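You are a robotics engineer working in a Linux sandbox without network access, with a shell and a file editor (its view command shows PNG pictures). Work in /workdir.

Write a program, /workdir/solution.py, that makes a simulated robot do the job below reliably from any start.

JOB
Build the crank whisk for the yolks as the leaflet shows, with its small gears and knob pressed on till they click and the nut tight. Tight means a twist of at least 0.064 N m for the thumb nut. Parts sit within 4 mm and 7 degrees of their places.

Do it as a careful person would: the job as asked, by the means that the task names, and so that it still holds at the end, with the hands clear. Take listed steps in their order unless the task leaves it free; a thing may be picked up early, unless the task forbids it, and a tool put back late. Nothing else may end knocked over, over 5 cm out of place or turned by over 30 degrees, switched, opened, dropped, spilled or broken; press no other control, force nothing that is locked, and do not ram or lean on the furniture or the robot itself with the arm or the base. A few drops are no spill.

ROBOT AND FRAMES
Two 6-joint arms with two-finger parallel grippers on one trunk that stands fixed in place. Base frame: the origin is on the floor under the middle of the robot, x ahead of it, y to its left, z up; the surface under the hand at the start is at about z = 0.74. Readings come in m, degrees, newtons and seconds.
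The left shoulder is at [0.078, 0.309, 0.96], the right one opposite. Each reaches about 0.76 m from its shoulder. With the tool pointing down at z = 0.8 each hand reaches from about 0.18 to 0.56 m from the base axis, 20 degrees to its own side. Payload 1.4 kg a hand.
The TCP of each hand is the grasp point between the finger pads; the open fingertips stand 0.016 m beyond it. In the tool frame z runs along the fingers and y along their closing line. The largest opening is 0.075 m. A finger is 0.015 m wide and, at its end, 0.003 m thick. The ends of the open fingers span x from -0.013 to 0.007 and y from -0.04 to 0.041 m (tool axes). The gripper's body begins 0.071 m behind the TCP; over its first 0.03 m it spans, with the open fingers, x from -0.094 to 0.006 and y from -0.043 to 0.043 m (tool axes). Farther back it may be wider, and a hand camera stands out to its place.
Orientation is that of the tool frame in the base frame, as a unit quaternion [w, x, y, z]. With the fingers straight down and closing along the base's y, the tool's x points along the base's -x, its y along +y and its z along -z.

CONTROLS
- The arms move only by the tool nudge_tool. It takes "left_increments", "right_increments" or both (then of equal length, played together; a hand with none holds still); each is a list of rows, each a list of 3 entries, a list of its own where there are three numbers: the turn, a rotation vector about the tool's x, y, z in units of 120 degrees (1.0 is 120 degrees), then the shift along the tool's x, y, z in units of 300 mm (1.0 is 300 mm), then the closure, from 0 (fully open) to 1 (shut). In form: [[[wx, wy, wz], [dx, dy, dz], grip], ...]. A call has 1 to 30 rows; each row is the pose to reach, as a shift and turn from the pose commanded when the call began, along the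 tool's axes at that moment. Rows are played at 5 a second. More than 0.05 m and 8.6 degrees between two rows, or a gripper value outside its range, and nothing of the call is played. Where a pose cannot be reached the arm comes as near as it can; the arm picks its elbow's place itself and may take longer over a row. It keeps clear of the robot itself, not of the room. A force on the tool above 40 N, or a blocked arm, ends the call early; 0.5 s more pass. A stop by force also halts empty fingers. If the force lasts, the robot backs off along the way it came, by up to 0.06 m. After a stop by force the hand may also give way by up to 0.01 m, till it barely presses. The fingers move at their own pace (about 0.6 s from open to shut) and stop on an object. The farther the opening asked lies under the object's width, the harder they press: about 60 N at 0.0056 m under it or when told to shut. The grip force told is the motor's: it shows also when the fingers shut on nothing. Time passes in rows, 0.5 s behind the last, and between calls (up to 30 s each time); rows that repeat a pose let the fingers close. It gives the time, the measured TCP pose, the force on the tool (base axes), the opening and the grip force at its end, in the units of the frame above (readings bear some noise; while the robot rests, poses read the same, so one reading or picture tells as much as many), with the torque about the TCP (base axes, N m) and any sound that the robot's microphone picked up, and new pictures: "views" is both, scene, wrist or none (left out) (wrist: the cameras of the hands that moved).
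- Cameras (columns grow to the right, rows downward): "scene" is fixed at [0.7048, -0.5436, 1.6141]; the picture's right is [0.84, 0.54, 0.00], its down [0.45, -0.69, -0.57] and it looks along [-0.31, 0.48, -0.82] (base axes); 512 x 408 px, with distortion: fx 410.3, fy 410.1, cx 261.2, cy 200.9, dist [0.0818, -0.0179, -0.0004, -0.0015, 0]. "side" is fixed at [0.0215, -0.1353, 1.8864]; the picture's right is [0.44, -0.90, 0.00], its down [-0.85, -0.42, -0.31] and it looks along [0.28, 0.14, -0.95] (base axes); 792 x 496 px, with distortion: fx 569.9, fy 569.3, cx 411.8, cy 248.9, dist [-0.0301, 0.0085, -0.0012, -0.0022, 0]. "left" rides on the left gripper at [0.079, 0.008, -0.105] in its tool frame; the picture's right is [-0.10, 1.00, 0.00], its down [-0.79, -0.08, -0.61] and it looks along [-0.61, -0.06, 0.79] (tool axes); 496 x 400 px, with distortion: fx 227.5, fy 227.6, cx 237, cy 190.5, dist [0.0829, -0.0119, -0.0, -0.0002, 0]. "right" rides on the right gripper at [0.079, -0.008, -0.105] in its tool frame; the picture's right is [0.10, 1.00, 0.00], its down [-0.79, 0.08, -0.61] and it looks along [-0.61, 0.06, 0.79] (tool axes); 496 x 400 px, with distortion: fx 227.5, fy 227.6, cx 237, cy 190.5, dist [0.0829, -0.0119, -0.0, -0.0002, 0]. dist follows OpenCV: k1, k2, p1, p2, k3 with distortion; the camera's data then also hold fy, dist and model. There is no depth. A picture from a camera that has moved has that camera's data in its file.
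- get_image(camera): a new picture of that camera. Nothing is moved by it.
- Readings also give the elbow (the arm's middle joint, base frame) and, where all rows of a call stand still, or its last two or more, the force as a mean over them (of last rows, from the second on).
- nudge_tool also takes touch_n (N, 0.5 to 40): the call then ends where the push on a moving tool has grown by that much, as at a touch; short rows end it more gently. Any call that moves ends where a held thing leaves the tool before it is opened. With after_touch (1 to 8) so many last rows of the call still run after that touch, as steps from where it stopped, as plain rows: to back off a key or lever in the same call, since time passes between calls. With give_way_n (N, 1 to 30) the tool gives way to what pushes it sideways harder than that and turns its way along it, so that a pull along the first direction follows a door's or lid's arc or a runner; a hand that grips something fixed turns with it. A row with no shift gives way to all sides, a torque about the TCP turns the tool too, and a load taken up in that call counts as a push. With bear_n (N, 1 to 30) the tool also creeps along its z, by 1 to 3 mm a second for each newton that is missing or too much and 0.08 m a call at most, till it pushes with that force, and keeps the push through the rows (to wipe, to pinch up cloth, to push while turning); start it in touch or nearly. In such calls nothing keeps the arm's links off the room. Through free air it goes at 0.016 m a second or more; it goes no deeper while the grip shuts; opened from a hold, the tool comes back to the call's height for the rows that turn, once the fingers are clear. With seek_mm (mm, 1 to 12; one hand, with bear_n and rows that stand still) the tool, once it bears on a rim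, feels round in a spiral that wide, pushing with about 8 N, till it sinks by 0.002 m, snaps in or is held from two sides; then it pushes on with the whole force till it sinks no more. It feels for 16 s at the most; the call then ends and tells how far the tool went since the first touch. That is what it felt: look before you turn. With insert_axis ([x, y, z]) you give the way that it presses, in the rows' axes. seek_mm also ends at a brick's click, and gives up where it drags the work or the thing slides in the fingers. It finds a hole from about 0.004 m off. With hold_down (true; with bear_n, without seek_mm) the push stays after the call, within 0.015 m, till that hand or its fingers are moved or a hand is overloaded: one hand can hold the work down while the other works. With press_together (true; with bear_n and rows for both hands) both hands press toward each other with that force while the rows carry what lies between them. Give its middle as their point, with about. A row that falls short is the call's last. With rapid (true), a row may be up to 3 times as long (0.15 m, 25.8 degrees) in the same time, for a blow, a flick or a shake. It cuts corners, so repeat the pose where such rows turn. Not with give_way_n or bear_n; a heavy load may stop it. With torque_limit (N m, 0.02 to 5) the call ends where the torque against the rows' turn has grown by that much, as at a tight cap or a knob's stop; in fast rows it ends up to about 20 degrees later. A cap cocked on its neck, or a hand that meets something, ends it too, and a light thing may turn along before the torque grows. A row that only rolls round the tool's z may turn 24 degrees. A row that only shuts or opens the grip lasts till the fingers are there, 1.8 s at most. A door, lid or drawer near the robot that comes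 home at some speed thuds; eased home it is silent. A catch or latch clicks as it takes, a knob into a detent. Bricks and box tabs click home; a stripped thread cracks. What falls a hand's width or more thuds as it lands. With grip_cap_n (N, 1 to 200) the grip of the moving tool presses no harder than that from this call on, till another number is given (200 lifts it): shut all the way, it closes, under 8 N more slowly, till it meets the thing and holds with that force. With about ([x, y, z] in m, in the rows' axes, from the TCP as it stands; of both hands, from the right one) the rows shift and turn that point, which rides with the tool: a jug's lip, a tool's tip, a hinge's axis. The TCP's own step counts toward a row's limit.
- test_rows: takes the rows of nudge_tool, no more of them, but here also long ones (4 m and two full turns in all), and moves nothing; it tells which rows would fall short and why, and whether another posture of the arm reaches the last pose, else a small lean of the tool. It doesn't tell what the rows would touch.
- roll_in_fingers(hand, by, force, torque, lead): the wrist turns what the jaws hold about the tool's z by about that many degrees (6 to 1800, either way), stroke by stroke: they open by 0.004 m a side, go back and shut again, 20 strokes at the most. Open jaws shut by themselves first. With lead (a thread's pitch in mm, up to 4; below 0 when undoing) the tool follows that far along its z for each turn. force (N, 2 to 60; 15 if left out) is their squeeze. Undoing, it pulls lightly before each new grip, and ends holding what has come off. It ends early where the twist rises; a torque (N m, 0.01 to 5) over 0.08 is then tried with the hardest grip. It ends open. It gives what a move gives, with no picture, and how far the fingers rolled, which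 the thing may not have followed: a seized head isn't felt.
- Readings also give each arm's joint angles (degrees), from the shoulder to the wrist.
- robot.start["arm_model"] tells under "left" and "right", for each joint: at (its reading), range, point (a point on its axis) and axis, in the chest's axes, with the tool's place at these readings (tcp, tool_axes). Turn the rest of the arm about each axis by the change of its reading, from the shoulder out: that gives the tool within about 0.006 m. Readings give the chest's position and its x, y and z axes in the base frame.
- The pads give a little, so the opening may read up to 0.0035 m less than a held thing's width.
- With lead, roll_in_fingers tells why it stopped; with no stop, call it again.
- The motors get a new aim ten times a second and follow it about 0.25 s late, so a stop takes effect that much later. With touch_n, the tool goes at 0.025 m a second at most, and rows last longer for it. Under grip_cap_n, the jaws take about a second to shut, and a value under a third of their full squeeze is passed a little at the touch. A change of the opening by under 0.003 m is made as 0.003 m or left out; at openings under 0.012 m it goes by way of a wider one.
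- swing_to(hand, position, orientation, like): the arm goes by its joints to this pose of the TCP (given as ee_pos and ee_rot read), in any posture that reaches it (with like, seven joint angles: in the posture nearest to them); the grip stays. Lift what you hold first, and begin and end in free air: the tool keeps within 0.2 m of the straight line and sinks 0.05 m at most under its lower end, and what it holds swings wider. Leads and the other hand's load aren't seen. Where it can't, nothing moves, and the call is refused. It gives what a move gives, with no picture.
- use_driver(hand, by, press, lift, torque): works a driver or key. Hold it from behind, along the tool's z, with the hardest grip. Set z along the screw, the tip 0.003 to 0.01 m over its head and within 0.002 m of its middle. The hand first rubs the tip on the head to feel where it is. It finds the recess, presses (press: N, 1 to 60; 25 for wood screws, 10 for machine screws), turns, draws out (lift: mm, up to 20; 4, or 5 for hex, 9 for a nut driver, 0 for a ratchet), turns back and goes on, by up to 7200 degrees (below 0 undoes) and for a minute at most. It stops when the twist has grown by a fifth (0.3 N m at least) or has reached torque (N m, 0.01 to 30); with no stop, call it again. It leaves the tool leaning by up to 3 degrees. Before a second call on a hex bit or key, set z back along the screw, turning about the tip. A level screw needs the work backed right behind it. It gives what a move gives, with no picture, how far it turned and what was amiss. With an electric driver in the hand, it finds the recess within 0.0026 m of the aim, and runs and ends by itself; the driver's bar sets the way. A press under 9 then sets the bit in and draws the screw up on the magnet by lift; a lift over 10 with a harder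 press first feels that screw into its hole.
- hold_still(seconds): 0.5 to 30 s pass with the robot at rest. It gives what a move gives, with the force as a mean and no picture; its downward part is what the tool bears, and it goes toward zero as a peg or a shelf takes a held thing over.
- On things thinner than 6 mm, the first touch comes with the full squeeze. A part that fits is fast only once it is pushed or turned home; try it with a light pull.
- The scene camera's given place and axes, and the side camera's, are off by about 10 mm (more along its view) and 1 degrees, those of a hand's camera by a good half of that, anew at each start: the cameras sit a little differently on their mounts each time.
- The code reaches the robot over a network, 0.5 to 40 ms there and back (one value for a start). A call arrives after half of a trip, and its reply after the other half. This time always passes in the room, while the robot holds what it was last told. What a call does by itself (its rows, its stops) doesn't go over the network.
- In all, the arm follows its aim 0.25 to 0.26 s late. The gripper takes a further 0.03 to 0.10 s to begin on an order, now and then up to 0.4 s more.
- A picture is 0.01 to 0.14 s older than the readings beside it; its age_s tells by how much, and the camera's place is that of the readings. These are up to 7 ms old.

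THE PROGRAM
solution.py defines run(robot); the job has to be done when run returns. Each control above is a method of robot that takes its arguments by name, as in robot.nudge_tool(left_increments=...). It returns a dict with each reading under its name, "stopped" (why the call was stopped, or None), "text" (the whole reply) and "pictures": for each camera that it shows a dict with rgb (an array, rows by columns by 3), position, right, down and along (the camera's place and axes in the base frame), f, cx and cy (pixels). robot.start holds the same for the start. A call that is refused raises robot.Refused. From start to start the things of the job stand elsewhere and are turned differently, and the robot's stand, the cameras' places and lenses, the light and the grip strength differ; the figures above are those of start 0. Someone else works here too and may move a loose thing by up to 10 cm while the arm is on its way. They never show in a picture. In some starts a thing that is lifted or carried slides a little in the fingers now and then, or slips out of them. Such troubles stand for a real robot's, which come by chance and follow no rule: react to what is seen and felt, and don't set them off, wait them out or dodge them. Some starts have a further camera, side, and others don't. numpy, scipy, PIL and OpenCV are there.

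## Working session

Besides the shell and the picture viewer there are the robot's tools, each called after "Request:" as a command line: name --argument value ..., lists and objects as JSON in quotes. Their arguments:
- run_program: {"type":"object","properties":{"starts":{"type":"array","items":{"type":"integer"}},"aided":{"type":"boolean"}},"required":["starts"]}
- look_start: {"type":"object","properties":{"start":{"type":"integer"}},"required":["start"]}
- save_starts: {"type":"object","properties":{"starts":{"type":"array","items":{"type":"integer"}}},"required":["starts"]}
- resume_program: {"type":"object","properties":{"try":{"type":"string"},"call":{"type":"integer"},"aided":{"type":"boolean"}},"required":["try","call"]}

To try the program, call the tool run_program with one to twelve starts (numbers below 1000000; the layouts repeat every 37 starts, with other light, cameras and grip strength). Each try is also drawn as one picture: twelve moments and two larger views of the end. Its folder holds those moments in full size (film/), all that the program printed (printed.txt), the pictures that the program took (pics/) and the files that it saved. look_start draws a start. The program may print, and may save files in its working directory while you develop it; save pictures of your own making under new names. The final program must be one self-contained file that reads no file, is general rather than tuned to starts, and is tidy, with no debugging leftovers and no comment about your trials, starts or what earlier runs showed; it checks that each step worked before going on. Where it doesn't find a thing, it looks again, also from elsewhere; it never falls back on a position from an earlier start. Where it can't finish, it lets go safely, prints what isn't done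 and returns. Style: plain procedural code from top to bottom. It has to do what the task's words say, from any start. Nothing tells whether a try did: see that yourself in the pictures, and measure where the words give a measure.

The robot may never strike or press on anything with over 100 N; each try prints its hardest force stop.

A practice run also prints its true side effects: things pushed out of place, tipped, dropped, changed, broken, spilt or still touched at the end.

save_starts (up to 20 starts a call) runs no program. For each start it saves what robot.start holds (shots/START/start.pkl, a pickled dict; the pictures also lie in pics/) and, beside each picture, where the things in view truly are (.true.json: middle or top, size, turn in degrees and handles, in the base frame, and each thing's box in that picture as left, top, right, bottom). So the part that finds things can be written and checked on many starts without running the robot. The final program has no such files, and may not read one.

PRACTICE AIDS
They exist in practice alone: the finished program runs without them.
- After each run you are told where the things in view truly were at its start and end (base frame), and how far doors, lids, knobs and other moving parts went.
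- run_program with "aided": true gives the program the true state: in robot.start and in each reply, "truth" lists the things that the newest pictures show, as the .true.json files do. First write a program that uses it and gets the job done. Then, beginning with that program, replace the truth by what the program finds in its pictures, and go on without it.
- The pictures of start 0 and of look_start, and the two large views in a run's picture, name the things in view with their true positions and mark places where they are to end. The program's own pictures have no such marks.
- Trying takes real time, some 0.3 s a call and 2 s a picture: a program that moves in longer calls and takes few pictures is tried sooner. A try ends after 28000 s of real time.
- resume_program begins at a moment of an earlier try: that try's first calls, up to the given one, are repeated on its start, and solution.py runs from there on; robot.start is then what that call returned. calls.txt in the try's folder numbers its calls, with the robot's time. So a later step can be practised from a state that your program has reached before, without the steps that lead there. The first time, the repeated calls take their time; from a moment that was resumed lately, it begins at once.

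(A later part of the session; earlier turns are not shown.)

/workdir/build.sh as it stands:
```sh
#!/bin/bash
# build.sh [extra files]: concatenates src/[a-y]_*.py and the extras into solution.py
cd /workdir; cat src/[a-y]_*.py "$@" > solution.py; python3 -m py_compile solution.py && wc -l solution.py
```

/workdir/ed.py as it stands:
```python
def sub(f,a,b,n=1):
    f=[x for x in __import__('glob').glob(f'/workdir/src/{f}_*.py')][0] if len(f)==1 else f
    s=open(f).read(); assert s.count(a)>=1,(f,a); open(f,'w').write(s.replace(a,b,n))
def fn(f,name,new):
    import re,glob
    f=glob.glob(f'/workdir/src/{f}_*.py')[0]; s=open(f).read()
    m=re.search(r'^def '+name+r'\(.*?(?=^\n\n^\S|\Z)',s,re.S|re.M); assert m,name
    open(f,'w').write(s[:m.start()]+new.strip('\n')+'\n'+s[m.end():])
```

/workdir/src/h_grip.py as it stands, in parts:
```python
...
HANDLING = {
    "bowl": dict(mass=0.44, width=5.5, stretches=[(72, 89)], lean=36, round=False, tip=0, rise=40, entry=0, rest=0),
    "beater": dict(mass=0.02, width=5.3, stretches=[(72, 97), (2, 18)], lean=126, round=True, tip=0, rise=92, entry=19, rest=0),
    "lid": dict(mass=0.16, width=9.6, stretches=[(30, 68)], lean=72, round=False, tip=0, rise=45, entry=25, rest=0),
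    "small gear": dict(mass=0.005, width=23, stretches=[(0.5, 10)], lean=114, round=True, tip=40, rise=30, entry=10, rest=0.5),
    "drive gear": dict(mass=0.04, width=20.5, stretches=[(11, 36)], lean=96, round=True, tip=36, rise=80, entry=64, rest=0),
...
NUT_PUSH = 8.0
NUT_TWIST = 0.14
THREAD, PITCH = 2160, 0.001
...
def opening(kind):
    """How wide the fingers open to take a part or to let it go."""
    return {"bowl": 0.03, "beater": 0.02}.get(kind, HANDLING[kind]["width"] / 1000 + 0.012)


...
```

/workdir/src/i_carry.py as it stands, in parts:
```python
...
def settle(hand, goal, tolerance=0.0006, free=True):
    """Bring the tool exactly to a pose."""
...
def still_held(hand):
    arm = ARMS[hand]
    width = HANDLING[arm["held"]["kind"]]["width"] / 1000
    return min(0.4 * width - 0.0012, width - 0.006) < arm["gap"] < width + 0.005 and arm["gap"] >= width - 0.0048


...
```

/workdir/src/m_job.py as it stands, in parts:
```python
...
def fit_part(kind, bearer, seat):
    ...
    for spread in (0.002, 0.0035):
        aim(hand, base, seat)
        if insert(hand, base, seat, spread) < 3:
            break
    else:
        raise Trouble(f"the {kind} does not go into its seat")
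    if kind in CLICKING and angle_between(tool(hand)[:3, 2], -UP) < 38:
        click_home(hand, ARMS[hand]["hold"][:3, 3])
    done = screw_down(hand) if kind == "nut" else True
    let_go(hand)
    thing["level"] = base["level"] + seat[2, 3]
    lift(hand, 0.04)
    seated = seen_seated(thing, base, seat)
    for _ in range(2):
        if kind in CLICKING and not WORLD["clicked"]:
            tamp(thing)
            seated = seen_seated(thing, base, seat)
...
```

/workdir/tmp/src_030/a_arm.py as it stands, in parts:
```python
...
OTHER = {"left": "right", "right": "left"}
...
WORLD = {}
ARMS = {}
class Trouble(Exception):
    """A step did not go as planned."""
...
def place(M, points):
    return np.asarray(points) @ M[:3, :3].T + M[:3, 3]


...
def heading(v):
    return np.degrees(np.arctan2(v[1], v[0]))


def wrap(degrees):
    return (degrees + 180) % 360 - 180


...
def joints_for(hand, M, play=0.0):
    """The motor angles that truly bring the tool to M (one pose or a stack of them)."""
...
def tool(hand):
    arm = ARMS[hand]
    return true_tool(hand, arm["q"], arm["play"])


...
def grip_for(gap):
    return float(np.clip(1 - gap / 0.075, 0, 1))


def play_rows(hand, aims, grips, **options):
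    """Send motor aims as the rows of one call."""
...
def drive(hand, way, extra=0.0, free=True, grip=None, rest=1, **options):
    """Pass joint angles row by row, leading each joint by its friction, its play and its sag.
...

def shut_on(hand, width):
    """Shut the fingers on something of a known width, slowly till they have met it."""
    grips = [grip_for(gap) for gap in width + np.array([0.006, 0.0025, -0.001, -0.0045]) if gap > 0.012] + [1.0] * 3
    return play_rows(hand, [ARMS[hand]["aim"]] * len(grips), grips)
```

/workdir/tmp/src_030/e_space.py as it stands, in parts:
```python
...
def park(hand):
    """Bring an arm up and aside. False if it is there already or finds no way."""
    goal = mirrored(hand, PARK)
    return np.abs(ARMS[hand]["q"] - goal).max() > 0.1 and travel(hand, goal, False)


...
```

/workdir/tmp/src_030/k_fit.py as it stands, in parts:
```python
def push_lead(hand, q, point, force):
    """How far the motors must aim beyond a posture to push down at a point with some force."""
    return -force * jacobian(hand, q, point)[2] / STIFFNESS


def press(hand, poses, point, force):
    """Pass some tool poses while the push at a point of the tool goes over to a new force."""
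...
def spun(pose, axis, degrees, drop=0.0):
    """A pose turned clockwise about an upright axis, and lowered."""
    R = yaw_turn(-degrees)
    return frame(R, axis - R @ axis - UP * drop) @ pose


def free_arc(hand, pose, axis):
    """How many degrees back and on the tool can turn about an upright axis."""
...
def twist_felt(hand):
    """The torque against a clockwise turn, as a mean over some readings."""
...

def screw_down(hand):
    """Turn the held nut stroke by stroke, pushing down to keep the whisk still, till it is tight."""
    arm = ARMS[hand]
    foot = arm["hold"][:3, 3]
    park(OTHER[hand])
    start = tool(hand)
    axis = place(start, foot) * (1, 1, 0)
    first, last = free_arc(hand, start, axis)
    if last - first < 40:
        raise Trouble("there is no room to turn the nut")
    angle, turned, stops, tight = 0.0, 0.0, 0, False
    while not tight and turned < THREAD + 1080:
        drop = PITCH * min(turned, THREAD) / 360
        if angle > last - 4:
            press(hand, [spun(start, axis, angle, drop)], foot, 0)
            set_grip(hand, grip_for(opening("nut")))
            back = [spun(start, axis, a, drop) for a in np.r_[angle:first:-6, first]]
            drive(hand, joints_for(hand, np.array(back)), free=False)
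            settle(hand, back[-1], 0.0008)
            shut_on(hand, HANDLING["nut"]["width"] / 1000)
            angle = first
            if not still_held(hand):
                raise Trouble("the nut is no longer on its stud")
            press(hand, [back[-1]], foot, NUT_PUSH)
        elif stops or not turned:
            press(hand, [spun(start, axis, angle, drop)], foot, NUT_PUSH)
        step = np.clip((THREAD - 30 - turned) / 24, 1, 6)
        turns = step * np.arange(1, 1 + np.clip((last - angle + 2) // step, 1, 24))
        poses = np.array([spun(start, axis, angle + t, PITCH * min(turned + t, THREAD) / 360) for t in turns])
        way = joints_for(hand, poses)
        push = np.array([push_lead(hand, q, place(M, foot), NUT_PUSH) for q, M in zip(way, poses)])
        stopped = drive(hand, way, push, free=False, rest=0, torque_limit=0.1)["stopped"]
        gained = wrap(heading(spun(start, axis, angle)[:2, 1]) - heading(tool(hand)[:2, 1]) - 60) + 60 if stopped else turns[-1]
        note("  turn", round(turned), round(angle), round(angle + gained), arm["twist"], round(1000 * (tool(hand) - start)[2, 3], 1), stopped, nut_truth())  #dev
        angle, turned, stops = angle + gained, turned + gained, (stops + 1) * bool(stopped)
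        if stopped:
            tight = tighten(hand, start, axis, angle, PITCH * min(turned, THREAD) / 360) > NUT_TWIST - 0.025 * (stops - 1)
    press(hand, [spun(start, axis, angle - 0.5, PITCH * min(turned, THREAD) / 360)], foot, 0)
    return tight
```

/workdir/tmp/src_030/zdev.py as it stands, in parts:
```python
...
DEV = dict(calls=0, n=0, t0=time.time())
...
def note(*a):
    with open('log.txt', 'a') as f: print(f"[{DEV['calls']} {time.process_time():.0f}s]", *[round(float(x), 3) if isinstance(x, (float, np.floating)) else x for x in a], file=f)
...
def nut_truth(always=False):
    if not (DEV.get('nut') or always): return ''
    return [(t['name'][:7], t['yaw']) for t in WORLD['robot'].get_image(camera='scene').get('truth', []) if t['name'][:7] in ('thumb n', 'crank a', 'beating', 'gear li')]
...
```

```bash
cd /workdir && grep -n "CHECKPOINT over nut\|CHECKPOINT before knob\|tighten" runs/030_start*/log.txt | cut -c1-150; W=200 ./L 030_start28 640 | sed -n '/over nut/,/before knob/p' | tail -22; cat src/exp9.py
```

```text
runs/030_start17/log.txt:213:[703 326s] CHECKPOINT over nut
runs/030_start17/log.txt:252:[854 331s]   tighten -80.112 0.057 [0.0, -0.3, 18.4] 
runs/030_start17/log.txt:253:[859 331s]   tighten -79.612 0.113 [-0.4, 0.3, 18.4] 
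runs/030_start17/log.txt:254:[864 331s]   tighten -79.112 0.163 [-0.9, -0.3, 18.4] 
runs/030_start17/log.txt:257:[872 333s] CHECKPOINT before knob
runs/030_start18/log.txt:212:[762 274s] CHECKPOINT over nut
runs/030_start18/log.txt:252:[1023 281s]   tighten -28.08 -0.003 [-0.3, 0.8, 19.9] 
runs/030_start18/log.txt:253:[1028 281s]   tighten -27.58 0.072 [-0.6, -0.1, 19.3] 
runs/030_start18/log.txt:254:[1033 281s]   tighten -27.08 0.107 [1.0, 0.4, 18.6] 
runs/030_start18/log.txt:255:[1038 281s]   tighten -26.58 0.153 [0.5, 0.1, 20.4] 
runs/030_start18/log.txt:258:[1046 282s] CHECKPOINT before knob
runs/030_start19/log.txt:247:[928 360s] CHECKPOINT over nut
runs/030_start19/log.txt:280:[1060 364s]   tighten -19.226 -0.007 [-0.7, 0.7, 18.4] 
runs/030_start19/log.txt:281:[1065 364s]   tighten -18.726 0.02 [0.9, -0.4, 18.1] 
runs/030_start19/log.txt:282:[1070 364s]   tighten -18.226 0.09 [1.5, -0.7, 20.0] 
runs/030_start19/log.txt:283:[1075 364s]   tighten -17.726 0.163 [-0.1, -0.1, 18.1] 
runs/030_start19/log.txt:286:[1083 365s] CHECKPOINT before knob
runs/030_start26/log.txt:222:[797 334s] CHECKPOINT over nut
runs/030_start26/log.txt:255:[1015 338s]   tighten -93.269 0.025 [0.6, 0.0, 18.3] 
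runs/030_start26/log.txt:256:[1020 338s]   tighten -92.769 0.048 [0.6, 0.7, 18.8] 
runs/030_start26/log.txt:257:[1025 338s]   tighten -92.269 0.053 [-1.7, 0.8, 17.9] 
runs/030_start26/log.txt:258:[1030 338s]   tighten -91.769 0.045 [-1.4, 0.5, 17.6] 
runs/030_start26/log.txt:261:[1039 338s]   tighten -90.434 0.04 [-1.3, 1.3, 17.4] 
runs/030_start26/log.txt:262:[1044 338s]   tighten -89.934 0.088 [-2.2, 0.1, 17.9] 
runs/030_start26/log.txt:263:[1049 338s]   tighten -89.434 0.073 [-1.2, 1.1, 18.9] 
runs/030_start26/log.txt:264:[1054 338s]   tighten -88.934 0.09 [0.7, 0.0, 19.1] 
runs/030_start26/log.txt:267:[1063 338s]   tighten -84.434 0.048 [0.8, -0.3, 17.9] 
runs/030_start26/log.txt:268:[1068 338s]   tighten -83.934 0.075 [-0.3, 1.0, 17.9] 
runs/030_start26/log.txt:269:[1073 338s]   tighten -83.434 0.112 [0.3, 0.6, 17.9] 
runs/030_start26/log.txt:270:[1078 338s]   tighten -82.934 0.113 [0.0, -0.1, 18.2] 
runs/030_start26/log.txt:277:[1094 342s] CHECKPOINT before knob
runs/030_start27/log.txt:234:[818 285s] CHECKPOINT over nut
runs/030_start27/log.txt:278:[1102 292s]   tighten 5.896 -0.01 [-1.6, 0.8, 19.3] 
runs/030_start27/log.txt:279:[1107 292s]   tighten 6.396 0.04 [-0.8, 0.8, 18.9] 
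runs/030_start27/log.txt:280:[1112 292s]   tighten 6.896 0.1 [-2.7, -0.2, 19.0] 
runs/030_start27/log.txt:281:[1117 292s]   tighten 7.396 0.08 [-0.1, 0.5, 19.3] 
runs/030_start27/log.txt:284:[1126 292s]   tighten 6.756 0.028 [0.3, -0.1, 19.1] 
runs/030_start27/log.txt:285:[1131 292s]   tighten 7.256 0.01 [-0.5, 0.5, 19.2] 
runs/030_start27/log.txt:286:[1136 292s]   tighten 7.756 0.098 [-0.9, -0.1, 19.2] 
runs/030_start27/log.txt:287:[1141 292s]   tighten 8.256 0.1 [-0.2, 1.4, 18.9] 
runs/030_start27/log.txt:290:[1150 292s]   tighten 12.463 0.062 [-0.6, 0.3, 20.6] 
runs/030_start27/log.txt:291:[1155 292s]   tighten 12.963 0.03 [-1.4, 0.7, 19.2] 
runs/030_start27/log.txt:292:[1160 292s]   tighten 13.463 0.072 [-0.7, 0.9, 19.1] 
runs/030_start27/log.txt:293:[1165 292s]   tighten 13.963 0.095 [1.1, -0.2, 20.1] 
runs/030_start27/log.txt:296:[1174 293s] CHECKPOINT before knob
runs/030_start28/log.txt:185:[628 281s] CHECKPOINT over nut
runs/030_start28/log.txt:221:[767 286s]   tighten -80.569 0.062 [-1.8, 0.1, 17.8] 
runs/030_start28/log.txt:222:[772 287s]   tighten -80.069 0.108 [-0.8, 0.1, 17.8] 
runs/030_start28/log.txt:223:[777 287s]   tighten -79.569 0.153 [0.6, 0.3, 17.8] 
runs/030_start28/log.txt:226:[785 288s] CHECKPOINT before knob
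runs/030_start29/log.txt:211:[731 262s] CHECKPOINT over nut
runs/030_start29/log.txt:253:[981 270s]   tighten 39.484 0.048 [-0.3, 0.1, 20.0] 
runs/030_start29/log.txt:254:[986 270s]   tighten 39.984 0.045 [-2.1, 0.5, 19.5] 
runs/030_start29/log.txt:255:[991 270s]   tighten 40.484 0.043 [-1.7, 0.6, 19.8] 
runs/030_start29/log.txt:256:[996 270s]   tighten 40.984 0.037 [-1.1, 0.2, 19.1] 
runs/030_start29/log.txt:259:[1005 270s]   tighten 59.771 -0.015 [-1.4, 0.7, 19.5] 
runs/030_start29/log.txt:260:[1010 270s]   tighten 60.271 0.045 [-0.1, -0.3, 19.9] 
runs/030_start29/log.txt:261:[1015 270s]   tighten 60.771 0.07 [-2.2, 0.6, 20.3] 
runs/030_start29/log.txt:262:[1020 270s]   tighten 61.271 0.073 [-0.5, -1.0, 19.4] 
runs/030_start29/log.txt:265:[1029 270s]   tighten 62.417 0.02 [-0.6, 0.1, 19.9] 
runs/030_start29/log.txt:266:[1034 270s]   tighten 62.917 0.058 [-0.9, -0.2, 19.6] 
runs/030_start29/log.txt:267:[1039 270s]   tighten 63.417 0.088 [-0.7, 0.1, 19.5] 
runs/030_start29/log.txt:268:[1044 270s]   tighten 63.917 0.112 [-0.9, 0.9, 20.3] 
runs/030_start29/log.txt:271:[1053 272s] CHECKPOINT before knob
runs/030_start30/log.txt:198:[651 250s] CHECKPOINT over nut
runs/030_start30/log.txt:243:[842 256s]   tighten -15.317 0.118 [1.4, -2.0, 19.4] 
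runs/030_start30/log.txt:244:[847 256s]   tighten -14.817 0.165 [1.2, -2.8, 20.9] 
runs/030_start30/log.txt:251:[864 260s] CHECKPOINT before knob
runs/030_start31/log.txt:223:[770 289s] CHECKPOINT over nut
runs/030_start31/log.txt:256:[919 293s]   tighten -167.687 0.028 [0.7, -1.1, 19.7] 
runs/030_start31/log.txt:257:[924 293s]   tighten -167.187 0.075 [-1.3, 0.8, 18.5] 
runs/030_start31/log.txt:258:[929 293s]   tighten -166.687 0.06 [-0.1, 0.5, 20.0] 
runs/030_start31/log.txt:259:[934 293s]   tighten -166.187 0.053 [-1.4, 0.1, 19.2] 
runs/030_start31/log.txt:262:[943 293s]   tighten -155.788 0.035 [-0.4, 0.9, 19.5] 
runs/030_start31/log.txt:263:[948 293s]   tighten -155.288 0.083 [-1.1, 0.2, 19.1] 
runs/030_start31/log.txt:264:[953 293s]   tighten -154.788 0.085 [-2.1, 0.1, 19.2] 
runs/030_start31/log.txt:265:[958 293s]   tighten -154.288 0.105 [-1.3, 0.3, 19.5] 
runs/030_start31/log.txt:268:[967 293s]   tighten -154.92 0.033 [-0.4, 1.1, 19.6] 
runs/030_start31/log.txt:269:[972 293s]   tighten -154.42 0.085 [-1.4, 0.1, 18.8] 
runs/030_start31/log.txt:270:[977 293s]   tighten -153.92 0.072 [-1.0, 0.0, 19.7] 
runs/030_start31/log.txt:271:[982 293s]   tighten -153.42 0.115 [-1.8, 0.8, 19.1] 
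runs/030_start31/log.txt:274:[990 295s] CHECKPOINT before knob
runs/030_start32/log.txt:208:[734 298s] CHECKPOINT over nut
runs/030_start32/log.txt:242:[879 303s]   tighten -70.954 0.035 [-0.8, 0.1, 18.1] 
runs/030_start32/log.txt:243:[884 303s]   tighten -70.454 0.107 [-0.8, 0.1, 18.8] 
runs/030_start32/log.txt:244:[889 303s]   tighten -69.954 0.14 [0.7, 0.3, 19.6] 
runs/030_start32/log.txt:245:[894 303s]   tighten -69.454 0.155 [-0.5, -1.2, 19.6] 
runs/030_start32/log.txt:248:[904 304s] CHECKPOINT before knob

def off(hand, goal): return (1000 * (tool(hand) - goal)[:3, 3]).round(1)
def rel(thing, base, seat):
    M = inverse(base['pose'] @ seat) @ thing['pose']; note('rel', thing['kind'], M[:3, 3] * 1000, M[:2, 2] * 57.3, heading(M[:2, 0]))
def tr(robot): return [(t['centre'][2], t['yaw']) for t in robot.get_image(camera='right')['truth'] if t['name'][:7] in ('thumb n', 'crank a', 'beating')]
def run(robot):
    robot = Counted(robot); begin(robot); restore(robot)
    hand = 'left'; arm = ARMS[hand]; base = built('lid')[0]; seat = in_mm(*POST, 67.3); nut = arm['held']
    start = shifted(seat_goal(hand, base, seat), UP * .0055); axis = base['pose'] @ seat
    def at(a, dz=0): return shifted(axis @ frame(yaw_turn(-a)) @ inverse(axis) @ start, UP * dz)
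    z = 0
    for k in range(14):
        out = []; step = 60 if k < 4 else 15
        for a in range(step, 181, step):
            way = joints_for(hand, np.array([at(b, z - .003) for b in np.arange(a - step + 5, a + 1, 5)]))
            r = drive(hand, way, free=False, rest=2); lag = twist_between(tool(hand), at(a))
            out.append((round(-lag[5] * 57.3, 1), r['left_wrist_torque'][2]))
            if 'heard' in r['text']: note(k, a, out, tr(robot)); return
            if out[-1][0] > 1.2: out.append(tr(robot))
        z = (tool(hand) - start)[2, 3]; note(k, 1000 * z, out, tr(robot))
        set_grip(hand, grip_for(.034)); drive(hand, joints_for(hand, np.array([at(b, z) for b in np.arange(180, -1, -6)])), free=False); settle(hand, at(0, z)); set_grip(hand, 1.0); checkpoint('stroke')
        if len(out) > 18: return
```

```bash
cd /workdir && for s in 27 29 28; do W=150 ./L 030_start$s 600 | sed -n '/over nut/,/before knob/p' | grep -v 'base\|hold\|change\|> nudge' | tail -32; done
```

```text
[974 291s] turn 1146 -5 67 0.05 -4.2 None 
[984 291s] turn 1218 -5 67 0.01 -4.3 None 
[992 291s] turn 1290 -5 67 0.01 -5.8 None 
[1002 291s] turn 1362 -5 67 0.01 -3.4 None 
[1009 291s] turn 1434 -5 67 0.03 -5.0 None 
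[1018 291s] turn 1506 -5 67 0.02 -4.0 None 
[1028 291s] turn 1578 -5 67 0.05 -5.0 None 
[1037 291s] turn 1650 -5 67 0.04 -5.8 None 
[1046 291s] turn 1722 -5 67 0.02 -6.3 None 
[1053 291s] turn 1794 -5 67 0.02 -6.5 None 
[1063 291s] turn 1866 -5 67 0.07 -7.6 None 
[1073 291s] turn 1938 -5 67 0.05 -5.8 None 
[1080 291s] turn 2010 -5 65 0.05 -6.4 None 
[1087 292s] turn 2080 -5 45 0.01 -6.7 None 
[1088 292s] turn 2130 45 67 0.08 -6.8 None 
[1096 292s] turn 2152 -5 5 -0.09 -6.1 stopped in row 13 (left hand): the torque grew by the amount asked; the commanded pose is now the measured one 
[1102 292s] tighten 5.896 -0.01 [-1.6, 0.8, 19.3] 
[1107 292s] tighten 6.396 0.04 [-0.8, 0.8, 18.9] 
[1112 292s] tighten 6.896 0.1 [-2.7, -0.2, 19.0] 
[1117 292s] tighten 7.396 0.08 [-0.1, 0.5, 19.3] 
[1120 292s] turn 2162 5 6 -0.01 -6.0 stopped in row 3 (left hand): the torque grew by the amount asked; the commanded pose is now the measured one 
[1126 292s] tighten 6.756 0.028 [0.3, -0.1, 19.1] 
[1131 292s] tighten 7.256 0.01 [-0.5, 0.5, 19.2] 
[1136 292s] tighten 7.756 0.098 [-0.9, -0.1, 19.2] 
[1141 292s] tighten 8.256 0.1 [-0.2, 1.4, 18.9] 
[1144 292s] turn 2163 6 12 -0.01 -6.2 stopped in row 8 (left hand): the torque grew by the amount asked; the commanded pose is now the measured one 
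[1150 292s] tighten 12.463 0.062 [-0.6, 0.3, 20.6] 
[1155 292s] tighten 12.963 0.03 [-1.4, 0.7, 19.2] 
[1160 292s] tighten 13.463 0.072 [-0.7, 0.9, 19.1] 
[1165 292s] tighten 13.963 0.095 [1.1, -0.2, 20.1] 
[1174 293s] check nut 1.209 [0.57 1.32 0.42 0. ]
[1174 293s] CHECKPOINT before knob
[855 269s] turn 924 0 84 0.04 -3.2 None 
[863 269s] turn 1008 0 84 0.02 -5.0 None 
[871 269s] turn 1092 0 84 0.06 -3.2 None 
[878 269s] turn 1176 0 84 0.03 -2.8 None 
[886 269s] turn 1260 0 84 0.04 -4.0 None 
[896 269s] turn 1344 0 84 0.04 -6.2 None 
[906 269s] turn 1428 0 84 0.04 -5.6 None 
[914 270s] turn 1512 0 84 0.04 -4.1 None 
[923 270s] turn 1596 0 84 -0.02 -4.6 None 
[931 270s] turn 1680 0 84 0.03 -5.4 None 
[939 270s] turn 1764 0 84 0.05 -5.5 None 
[947 270s] turn 1848 0 84 0.05 -5.8 None 
[957 270s] turn 1932 0 84 0.03 -6.3 None 
[966 270s] turn 2016 0 86 0.06 -4.5 None 
[974 270s] turn 2102 0 28 0.05 -6.6 None 
[975 270s] turn 2130 28 39 -0.04 -5.7 stopped in row 13 (left hand): the torque grew by the amount asked; the commanded pose is now the measured one 
[981 270s] tighten 39.484 0.048 [-0.3, 0.1, 20.0] 
[986 270s] tighten 39.984 0.045 [-2.1, 0.5, 19.5] 
[991 270s] tighten 40.484 0.043 [-1.7, 0.6, 19.8] 
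[996 270s] tighten 40.984 0.037 [-1.1, 0.2, 19.1] 
[999 270s] turn 2140 39 59 -0.08 -6.1 stopped in row 23 (left hand): the torque grew by the amount asked; the commanded pose is now the measured one 
[1005 270s] tighten 59.771 -0.015 [-1.4, 0.7, 19.5] 
[1010 270s] tighten 60.271 0.045 [-0.1, -0.3, 19.9] 
[1015 270s] tighten 60.771 0.07 [-2.2, 0.6, 20.3] 
[1020 270s] tighten 61.271 0.073 [-0.5, -1.0, 19.4] 
[1023 270s] turn 2161 59 62 -0.08 -6.0 stopped in row 5 (left hand): the torque grew by the amount asked; the commanded pose is now the measured one 
[1029 270s] tighten 62.417 0.02 [-0.6, 0.1, 19.9] 
[1034 270s] tighten 62.917 0.058 [-0.9, -0.2, 19.6] 
[1039 270s] tighten 63.417 0.088 [-0.7, 0.1, 19.5] 
[1044 270s] tighten 63.917 0.112 [-0.9, 0.9, 20.3] 
[1053 272s] check nut 1.079 [0.83 -0.15 0.18 0. ]
[1053 272s] CHECKPOINT before knob
[628 281s] CHECKPOINT over nut
[642 284s] sink 0.0 5.952 [0.4 -0.13]
[646 285s] insert error [0.59 6.86 0.83 0. ]
[649 285s] turn 0 0 12 0.04 -1.4 None 
[659 286s] turn 12 -195 -51 0.02 -1.6 None 
[660 286s] turn 156 -51 9 0.05 -1.5 None 
[670 286s] turn 216 -195 -51 0.09 -3.6 None 
[671 286s] turn 360 -51 9 0.05 -3.3 None 
[680 286s] turn 420 -195 -51 0.04 -3.2 None 
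[681 286s] turn 564 -51 9 0.05 -3.3 None 
[691 286s] turn 624 -195 -51 0.03 -2.4 None 
[692 286s] turn 768 -51 9 0.08 -2.6 None 
[700 286s] turn 828 -195 -51 0.03 -2.8 None 
[701 286s] turn 972 -51 9 0.03 -2.9 None 
[710 286s] turn 1032 -195 -51 0.0 -2.9 None 
[711 286s] turn 1176 -51 9 0.05 -3.2 None 
[720 286s] turn 1236 -195 -51 0.08 -5.8 None 
[721 286s] turn 1380 -51 9 0.05 -5.9 None 
[729 286s] turn 1440 -195 -51 0.02 -5.7 None 
[730 286s] turn 1584 -51 9 0.02 -6.3 None 
[738 286s] turn 1644 -195 -51 0.03 -6.2 None 
[739 286s] turn 1788 -51 9 0.05 -6.3 None 
[748 286s] turn 1848 -195 -51 0.03 -5.6 None 
[749 286s] turn 1992 -51 6 0.03 -5.6 None 
[759 286s] turn 2050 -195 -114 0.1 -6.1 None 
[760 286s] turn 2130 -114 -90 0.15 -6.1 None 
[761 286s] turn 2154 -90 -81 -0.01 -4.8 stopped in row 13 (left hand): the torque grew by the amount asked; the commanded pose is now the measured one
[767 286s] tighten -80.569 0.062 [-1.8, 0.1, 17.8] 
[772 287s] tighten -80.069 0.108 [-0.8, 0.1, 17.8] 
[777 287s] tighten -79.569 0.153 [0.6, 0.3, 17.8] 
[785 288s] check nut 0.92 [0.48 -0.3 1.42 0. ]
[785 288s] CHECKPOINT before knob
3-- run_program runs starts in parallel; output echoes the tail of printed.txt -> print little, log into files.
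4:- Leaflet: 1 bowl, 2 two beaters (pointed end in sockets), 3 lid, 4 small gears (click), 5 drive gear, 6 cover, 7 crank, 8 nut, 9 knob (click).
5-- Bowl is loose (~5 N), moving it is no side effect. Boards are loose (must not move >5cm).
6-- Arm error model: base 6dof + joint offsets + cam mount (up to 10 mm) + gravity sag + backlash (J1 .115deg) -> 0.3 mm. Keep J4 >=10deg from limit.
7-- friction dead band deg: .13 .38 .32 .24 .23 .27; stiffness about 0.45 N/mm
--
```

```bash
cd /workdir && cat > src/exp10.py <<'E'

_tighten = tighten
class Done(BaseException): pass
def tighten(hand, start, axis, angle, drop):
    arm = ARMS[hand]; foot = arm["hold"][:3, 3]
    def read(tag, a):
        t0 = arm['twist']; tw = twist_felt(hand)
        note(tag, a, 'tool', round(wrap(heading(start[:2, 1]) - heading(tool(hand)[:2, 1])), 2), 'first', t0, 'twist', tw, [y for _, y in sorted(nut_truth(True))], WORLD['reply']['time_s']); return tw
    press(hand, [spun(start, axis, angle - 0.5, drop)] * 2, foot, 20); a = angle - .5; read('base', a)
    for k in range(60):
        a += 0.5 if k < 30 else 1; press(hand, [spun(start, axis, a, drop)], foot, 20)
        if read('on', a) > .22: break
    for k in range(30):
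        a -= 0.5; press(hand, [spun(start, axis, a, drop)], foot, 20); read('back', a)
    for k in range(30):
        a += 0.5; press(hand, [spun(start, axis, a, drop)], foot, 20)
        if read('on', a) > .22: break
    raise Done
_run = run
def run(robot):
    try: _run(robot)
    except Done: pass
E
./build.sh src/zdev.py src/exp10.py; echo "030_start27 818" > ck.txt
```

```text
2753 solution.py
```

Request:
resume_program --try "030_start27" --call 818 --aided true

```text
start 27: the program ran to its end; ended at 2664 s after 695 calls; force stops 1, the hardest at 40 N; side effects: whisk nut is still touched; picture: runs/031_start27/film.png
truly, at the start (base frame, m): beating bowl middle [0.498, 0.23, 0.784], turned -90.0 degrees; wire beater middle [0.608, 0.3, 0.755], turned -11.0 degrees; wire beater middle [0.348, 0.225, 0.755], turned 97.0 degrees; gear lid middle [0.585, 0.519, 0.789], turned -88.0 degrees; drive gear middle [0.486, -0.196, 0.772], turned 85.0 degrees; gear cover middle [0.615, 0.017, 0.767], turned -61.0 degrees; crank arm middle [0.377, -0.202, 0.756], turned -85.0 degrees; small gear middle [0.44, 0.332, 0.748], turned 6.0 degrees; small gear middle [0.552, -0.235, 0.748], turned 13.0 degrees; thumb nut middle [0.32, 0.024, 0.747], turned -159.0 degrees; crank knob middle [0.447, -0.102, 0.762], turned 30.0 degrees; beater board middle [0.535, 0.516, 0.753], turned -88.0 degrees
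truly, at the end (base frame, m): beating bowl middle [0.462, 0.165, 0.784], turned 28.0 degrees; wire beater middle [0.488, 0.161, 0.796], turned 101.0 degrees; wire beater middle [0.451, 0.141, 0.796], turned 103.0 degrees; gear lid middle [0.438, 0.152, 0.857], turned 30.0 degrees; drive gear middle [0.449, 0.187, 0.859], turned -166.0 degrees; gear cover middle [0.461, 0.165, 0.85], turned 30.0 degrees; crank arm middle [0.471, 0.176, 0.878], turned -26.0 degrees; small gear middle [0.488, 0.162, 0.842], turned 147.0 degrees; small gear middle [0.452, 0.142, 0.842], turned 120.0 degrees; thumb nut middle [0.449, 0.187, 0.893], turned -142.0 degrees; crank knob middle [0.45, -0.105, 0.762], turned -35.0 degrees; gear board middle [0.516, -0.037, 0.745], turned -88.0 degrees; beater board middle [0.535, 0.516, 0.753], turned -88.0 degrees; whisk leaflet middle [0.84, 0.255, 0.873], turned -93.0 degrees
```

```bash
cd /workdir; W=170 ./L 031_start27 800 | grep -v 'base l\|hold\|change' | awk 'NR<8 || /> /||/tool/||/turn 2/' | cut -c1-150
```

```text
== 031_start27
[818 1s] restored 030_start27 818
[824 3s] room [3.58 0.14] [4.04] 1.371
[832 5s] room [10.03 6.63] [1.98] 2.09
[834 5s] CHECKPOINT over nut
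[845 6s] sink 0.0 10.473 [1.82 -1. ]
[852 6s] sink 1.473 5.964 [-1.51 0.17]
[895 8s] turn 234 -50 22 0.02 -0.9 None 
[909 8s] > nudge stopped in row 4 (left hand): the force on the tool passed its limit at 40 N (the readings are from after the stop); the commanded po
[1096 9s] turn 2034 -50 22 -0.01 -6.0 None 
[1103 9s] turn 2106 -50 -26 -0.01 -6.5 None 
[1104 9s] turn 2130 -26 -2 0.09 -6.4 None 
[1105 9s] > nudge stopped in row 17 (left hand): the torque grew by the amount asked; the commanded pose is now the measured one
[1105 9s] turn 2154 -2 12 0.01 -6.0 stopped in row 17 (left hand): the torque grew by the amount asked; the commanded pose is now the measured one 
[1111 9s] base 11.274 tool 11.84 first -0.14 twist -0.09 [29.0, -27.0, 30.0, -141.0] 2301.7
[1117 9s] on 11.774 tool 11.7 first -0.01 twist -0.03 [29.0, -27.0, 30.0, -141.0] 2307.1
[1123 9s] on 12.274 tool 11.92 first 0.07 twist 0.01 [29.0, -27.0, 30.0, -141.0] 2312.5
[1129 9s] on 12.774 tool 12.18 first 0.16 twist 0.083 [29.0, -27.0, 30.0, -141.0] 2317.9
[1135 9s] on 13.274 tool 12.3 first 0.1 twist 0.092 [28.0, -27.0, 30.0, -141.0] 2323.3
[1141 9s] on 13.774 tool 12.59 first 0.26 twist 0.168 [28.0, -27.0, 30.0, -141.0] 2328.8
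[1147 9s] on 14.274 tool 12.79 first 0.18 twist 0.162 [28.0, -28.0, 30.0, -141.0] 2334.2
[1153 9s] on 14.774 tool 12.99 first 0.27 twist 0.222 [28.0, -28.0, 30.0, -142.0] 2339.6
[1159 9s] back 14.274 tool 13.08 first 0.14 twist 0.108 [28.0, -28.0, 30.0, -142.0] 2345.0
[1165 9s] back 13.774 tool 13.14 first 0.09 twist 0.07 [28.0, -28.0, 30.0, -142.0] 2350.4
[1171 9s] back 13.274 tool 13.14 first 0.07 twist 0.037 [28.0, -28.0, 30.0, -142.0] 2355.8
[1177 9s] back 12.774 tool 13.05 first -0.03 twist -0.025 [28.0, -28.0, 30.0, -142.0] 2361.2
[1183 9s] back 12.274 tool 12.96 first -0.09 twist -0.075 [28.0, -28.0, 30.0, -141.0] 2366.6
[1189 9s] back 11.774 tool 12.65 first -0.14 twist -0.12 [28.0, -28.0, 30.0, -141.0] 2372.0
[1195 9s] back 11.274 tool 12.39 first -0.13 twist -0.105 [28.0, -27.0, 30.0, -141.0] 2377.4
[1201 9s] back 10.774 tool 11.46 first -0.1 twist -0.095 [28.0, -27.0, 30.0, -140.0] 2382.8
[1207 9s] back 10.274 tool 11.16 first -0.16 twist -0.147 [28.0, -27.0, 30.0, -140.0] 2388.3
[1213 9s] back 9.774 tool 10.76 first -0.15 twist -0.128 [28.0, -27.0, 30.0, -139.0] 2393.7
[1219 9s] back 9.274 tool 9.89 first -0.14 twist -0.098 [28.0, -27.0, 30.0, -138.0] 2399.1
[1225 9s] back 8.774 tool 9.55 first -0.13 twist -0.113 [28.0, -27.0, 30.0, -138.0] 2404.5
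[1231 9s] back 8.274 tool 8.92 first -0.17 twist -0.107 [28.0, -27.0, 30.0, -137.0] 2409.9
[1237 10s] back 7.774 tool 8.64 first -0.16 twist -0.113 [28.0, -27.0, 30.0, -137.0] 2415.3
[1243 10s] back 7.274 tool 8.0 first -0.11 twist -0.12 [28.0, -26.0, 30.0, -136.0] 2420.7
[1249 10s] back 6.774 tool 7.78 first -0.18 twist -0.115 [29.0, -26.0, 30.0, -136.0] 2426.1
[1255 10s] back 6.274 tool 7.23 first -0.12 twist -0.133 [29.0, -26.0, 30.0, -136.0] 2431.5
[1261 10s] back 5.774 tool 6.73 first -0.09 twist -0.118 [29.0, -26.0, 30.0, -135.0] 2436.9
[1267 10s] back 5.274 tool 6.03 first -0.13 twist -0.115 [29.0, -26.0, 31.0, -135.0] 2442.4
[1273 10s] back 4.774 tool 5.35 first -0.11 twist -0.125 [29.0, -26.0, 31.0, -134.0] 2447.8
[1279 10s] back 4.274 tool 5.02 first -0.18 twist -0.113 [29.0, -26.0, 31.0, -134.0] 2453.2
[1285 10s] back 3.774 tool 4.56 first -0.15 twist -0.115 [29.0, -25.0, 31.0, -133.0] 2458.6
[1291 10s] back 3.274 tool 4.0 first -0.11 twist -0.105 [29.0, -25.0, 31.0, -132.0] 2464.0
[1297 10s] back 2.774 tool 3.41 first -0.15 twist -0.098 [29.0, -25.0, 31.0, -132.0] 2469.4
[1303 10s] back 2.274 tool 3.25 first -0.11 twist -0.112 [29.0, -25.0, 31.0, -132.0] 2474.8
[1309 10s] back 1.774 tool 2.64 first -0.16 twist -0.092 [29.0, -25.0, 31.0, -131.0] 2480.2
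[1315 10s] back 1.274 tool 1.84 first -0.13 twist -0.14 [29.0, -25.0, 31.0, -130.0] 2485.6
[1321 10s] back 0.774 tool 1.53 first -0.11 twist -0.113 [29.0, -25.0, 31.0, -130.0] 2491.0
[1327 10s] back 0.274 tool 0.96 first -0.13 twist -0.11 [29.0, -25.0, 31.0, -129.0] 2496.4
[1333 10s] back -0.226 tool 0.59 first -0.11 twist -0.105 [29.0, -25.0, 31.0, -129.0] 2501.9
[1339 10s] on 0.274 tool 0.46 first -0.08 twist -0.072 [29.0, -25.0, 31.0, -129.0] 2507.3
[1345 10s] on 0.774 tool 0.52 first -0.04 twist -0.053 [29.0, -25.0, 31.0, -129.0] 2512.7
[1351 10s] on 1.274 tool 0.65 first 0.05 twist 0.02 [29.0, -25.0, 31.0, -129.0] 2518.1
[1357 10s] on 1.774 tool 1.11 first 0.09 twist 0.05 [29.0, -25.0, 31.0, -129.0] 2523.5
[1363 10s] on 2.274 tool 1.34 first 0.02 twist 0.062 [29.0, -25.0, 31.0, -130.0] 2528.9
[1369 10s] on 2.774 tool 1.63 first 0.06 twist 0.05 [29.0, -25.0, 31.0, -130.0] 2534.3
[1375 10s] on 3.274 tool 2.47 first 0.11 twist 0.068 [29.0, -25.0, 31.0, -131.0] 2539.7
[1381 10s] on 3.774 tool 3.15 first 0.12 twist 0.062 [29.0, -25.0, 31.0, -131.0] 2545.1
[1387 10s] on 4.274 tool 3.5 first 0.09 twist 0.077 [29.0, -25.0, 31.0, -132.0] 2550.6
[1393 10s] on 4.774 tool 3.8 first 0.09 twist 0.053 [29.0, -25.0, 31.0, -132.0] 2556.0
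[1399 10s] on 5.274 tool 4.45 first 0.09 twist 0.045 [29.0, -25.0, 31.0, -132.0] 2561.4
[1405 10s] on 5.774 tool 4.55 first 0.08 twist 0.087 [29.0, -25.0, 31.0, -133.0] 2566.8
[1411 10s] on 6.274 tool 5.11 first 0.08 twist 0.068 [29.0, -25.0, 31.0, -133.0] 2572.2
[1417 10s] on 6.774 tool 5.63 first 0.11 twist 0.077 [29.0, -25.0, 31.0, -134.0] 2577.6
[1423 10s] on 7.274 tool 6.37 first 0.11 twist 0.103 [29.0, -25.0, 30.0, -134.0] 2583.0
[1429 10s] on 7.774 tool 6.74 first 0.11 twist 0.075 [29.0, -25.0, 30.0, -135.0] 2588.4
[1435 10s] on 8.274 tool 7.2 first 0.1 twist 0.08 [28.0, -25.0, 30.0, -135.0] 2593.8
[1441 10s] on 8.774 tool 8.01 first 0.11 twist 0.077 [28.0, -26.0, 30.0, -136.0] 2599.2
[1447 10s] on 9.274 tool 8.67 first 0.09 twist 0.068 [28.0, -26.0, 30.0, -137.0] 2604.6
[1453 10s] on 9.774 tool 8.88 first 0.12 twist 0.083 [28.0, -26.0, 30.0, -137.0] 2610.1
[1459 10s] on 10.274 tool 9.22 first 0.14 twist 0.06 [28.0, -26.0, 30.0, -137.0] 2615.5
[1465 10s] on 10.774 tool 9.63 first 0.09 twist 0.053 [28.0, -26.0, 30.0, -137.0] 2620.9
[1471 10s] on 11.274 tool 10.0 first 0.12 twist 0.09 [28.0, -26.0, 30.0, -138.0] 2626.3
[1477 10s] on 11.774 tool 10.81 first 0.07 twist 0.062 [28.0, -26.0, 30.0, -139.0] 2631.7
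[1483 10s] on 12.274 tool 11.48 first 0.12 twist 0.078 [28.0, -26.0, 30.0, -139.0] 2637.1
[1489 10s] on 12.774 tool 12.09 first 0.12 twist 0.1 [28.0, -26.0, 30.0, -140.0] 2642.5
[1495 10s] on 13.274 tool 12.4 first 0.1 twist 0.073 [28.0, -26.0, 30.0, -140.0] 2647.9
[1501 10s] on 13.774 tool 12.84 first 0.09 twist 0.092 [28.0, -26.0, 30.0, -140.0] 2653.3
[1507 10s] on 14.274 tool 13.27 first 0.15 twist 0.1 [28.0, -26.0, 30.0, -141.0] 2658.7
[1513 10s] on 14.774 tool 14.0 first 0.14 twist 0.07 [28.0, -26.0, 30.0, -142.0] 2664.2
```

```bash
cd /workdir && python3 - <<'E'
from ed import *
sub('h','NUT_TWIST = 0.14','NUT_TWIST = 0.13')
fn('k','tighten','''
def angle_of(hand, start, near):
    """How many degrees the tool has turned clockwise from a pose, given about how many it is."""
    return near + wrap(heading(start[:2, 1]) - heading(tool(hand)[:2, 1]) - near)


def tighten(hand, start, axis, angles, drop, enough):
    """Bear down hard, so that the lid keeps still, and twist on through some angles till the torque is enough.
    True if it got so. The twist is then taken off, without turning the nut back."""
    foot = ARMS[hand]["hold"][:3, 3]
    for angle in angles:
        press(hand, [spun(start, axis, angle, drop)], foot, 2.5 * NUT_PUSH)
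        twist = twist_felt(hand)
        note("  tighten", angle, angle_of(hand, start, angle), twist, enough, nut_truth())  #dev
        if twist > enough:
            break
    press(hand, [spun(start, axis, angle_of(hand, start, angle), drop)], foot, 2.5 * NUT_PUSH)
    return twist > enough


def regrip(hand, poses):
    """Let the nut go, turn back through some poses, and take it again, softly at first."""
    arm = ARMS[hand]
    press(hand, poses[:1], arm["hold"][:3, 3], 0)
    set_grip(hand, grip_for(opening("nut")))
    drive(hand, joints_for(hand, np.array(poses)), free=False)
    settle(hand, poses[-1], 0.0008)
    shut_on(hand, HANDLING["nut"]["width"] / 1000, grip_cap_n=15)
    set_grip(hand, 1.0, grip_cap_n=200)
    if not still_held(hand):
        raise Trouble("the nut is no longer on its stud")
''')
fn('k','screw_down','''
def screw_down(hand):
    """Turn the held nut stroke by stroke, pushing down to keep the whisk still. True once it is tight: it has met
    its stop, with NUT_TWIST more torque than it took while it ran freely."""
    arm = ARMS[hand]
    foot = arm["hold"][:3, 3]
    park(OTHER[hand])
    start = tool(hand)
    axis = place(start, foot) * (1, 1, 0)
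    first, last = free_arc(hand, start, axis)
    if last - first < 40:
        raise Trouble("there is no room to turn the nut")
    angle, turned, stops, tight, running = 0.0, 0.0, 0, False, [0.035]
    while not tight and turned < THREAD + 1080:
        drop = PITCH * min(turned, THREAD) / 360
        if angle > last - 4:
            regrip(hand, [spun(start, axis, a, drop) for a in np.r_[angle:first:-6, first]])
            angle = first
        press(hand, [spun(start, axis, angle, drop)], foot, NUT_PUSH)
        step = np.clip((THREAD - 30 - turned) / 24, 1, 6)
        turns = step * np.arange(1, 1 + np.clip((last - angle + 2) // step, 1, 24))
        poses = np.array([spun(start, axis, angle + t, PITCH * min(turned + t, THREAD) / 360) for t in turns])
        way = joints_for(hand, poses)
        push = np.array([push_lead(hand, q, place(M, foot), NUT_PUSH) for q, M in zip(way, poses)])
        stopped = drive(hand, way, push, free=False, rest=0, torque_limit=0.1)["stopped"]
        reached = angle + turns[-1]
        note("  turn", round(turned), round(angle), round(angle_of(hand, start, reached)), arm["twist"], round(1000 * (tool(hand) - start)[2, 3], 1), stopped, nut_truth())  #dev
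        if stopped or THREAD - 5 < turned + turns[-1] < THREAD + 60:
            stops += 1
            reached = angle_of(hand, start, reached)
            angles = np.arange(reached, max(min(reached + 9, last + 2), reached + 2.5), 0.6)
            enough = np.mean(running) + max(NUT_TWIST - 0.01 * max(stops - 7, 0), 0.075)
            tight = tighten(hand, start, axis, angles, PITCH * min(turned + reached - angle, THREAD) / 360, enough)
            reached = angle_of(hand, start, reached)
        elif turned + turns[-1] < THREAD - 90:
            stops, running = 0, running + [arm["twist"]]
        angle, turned = reached, turned + reached - angle
    press(hand, [spun(start, axis, angle, PITCH * min(turned, THREAD) / 360)], foot, 0)
    note("  screwed", turned, tight, arm["twist"], nut_truth())  #dev
    return tight
''')
fn('a','set_grip','''
def set_grip(hand, grip, **options):
    return play_rows(hand, [ARMS[hand]["aim"]] * 3, [grip] * 3, **options)
''')
sub('a','def shut_on(hand, width):','def shut_on(hand, width, **options):')
sub('a','''    return play_rows(hand, [ARMS[hand]["aim"]] * len(grips), grips)''','''    return play_rows(hand, [ARMS[hand]["aim"]] * len(grips), grips, **options)''')
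E
cat > src/exp11.py <<'E'

class Done(BaseException): pass
_screw = screw_down
def screw_down(hand):
    DEV['nut'] = False
    _t = globals()['tighten']
    def t(*a):
        DEV['nut'] = True; return _t(*a)
    globals()['tighten'] = t
    _screw(hand); arm = ARMS[hand]; foot = arm['hold'][:3, 3]
    start = tool(hand); axis = place(start, foot) * (1, 1, 0); first, last = free_arc(hand, start, axis); note('arc', first, last)
    set_grip(hand, grip_for(opening('nut'))); note('released', nut_truth(True))
    on = [spun(start, axis, a) for a in np.r_[0:last:6, last]]
    drive(hand, joints_for(hand, np.array(on)), free=False); settle(hand, on[-1], .0008); shut_on(hand, .0246); note('regripped', nut_truth(True))
    def read(tag, a):
        tw = twist_felt(hand); note(tag, round(a - last, 1), 'tool', round(angle_of(hand, start, a) - last, 2), 'twist', tw, [y for _, y in sorted(nut_truth(True))]); return tw
    for a in last - np.r_[0:3:.5, 4:last - first:5]:
        press(hand, [spun(start, axis, a + 1), spun(start, axis, a)] if a < last - 3 else [spun(start, axis, a)], foot, 3); read('back', a)
    raise Done
_run = run
def run(robot):
    try: _run(robot)
    except Done: pass
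E
./build.sh src/zdev.py src/exp11.py
```

```text
2772 solution.py
```

Request:
resume_program --try "030_start27" --call 818 --aided true

```text
start 27: the program ran to its end; ended at 2679 s after 648 calls; force stops 0; side effects: whisk nut is still touched; picture: runs/032_start27/film.png
truly, at the start (base frame, m): beating bowl middle [0.498, 0.23, 0.784], turned -90.0 degrees; wire beater middle [0.608, 0.3, 0.755], turned -11.0 degrees; wire beater middle [0.348, 0.225, 0.755], turned 97.0 degrees; gear lid middle [0.585, 0.519, 0.789], turned -88.0 degrees; drive gear middle [0.486, -0.196, 0.772], turned 85.0 degrees; gear cover middle [0.615, 0.017, 0.767], turned -61.0 degrees; crank arm middle [0.377, -0.202, 0.756], turned -85.0 degrees; small gear middle [0.44, 0.332, 0.748], turned 6.0 degrees; small gear middle [0.552, -0.235, 0.748], turned 13.0 degrees; thumb nut middle [0.32, 0.024, 0.747], turned -159.0 degrees; crank knob middle [0.447, -0.102, 0.762], turned 30.0 degrees; beater board middle [0.535, 0.516, 0.753], turned -88.0 degrees
truly, at the end (base frame, m): beating bowl middle [0.462, 0.165, 0.784], turned 28.0 degrees; gear lid middle [0.438, 0.152, 0.857], turned 31.0 degrees; drive gear middle [0.448, 0.187, 0.859], turned -165.0 degrees; gear cover middle [0.461, 0.166, 0.85], turned 31.0 degrees; crank arm middle [0.471, 0.176, 0.878], turned -25.0 degrees; small gear middle [0.488, 0.162, 0.842], turned 147.0 degrees; small gear middle [0.452, 0.141, 0.842], turned 120.0 degrees; thumb nut middle [0.448, 0.187, 0.894], turned 155.0 degrees; crank knob middle [0.45, -0.105, 0.762], turned -35.0 degrees; gear board middle [0.516, -0.037, 0.745], turned -88.0 degrees; beater board middle [0.535, 0.516, 0.753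], turned -88.0 degrees; whisk leaflet middle [0.84, 0.255, 0.873], turned -93.0 degrees
```

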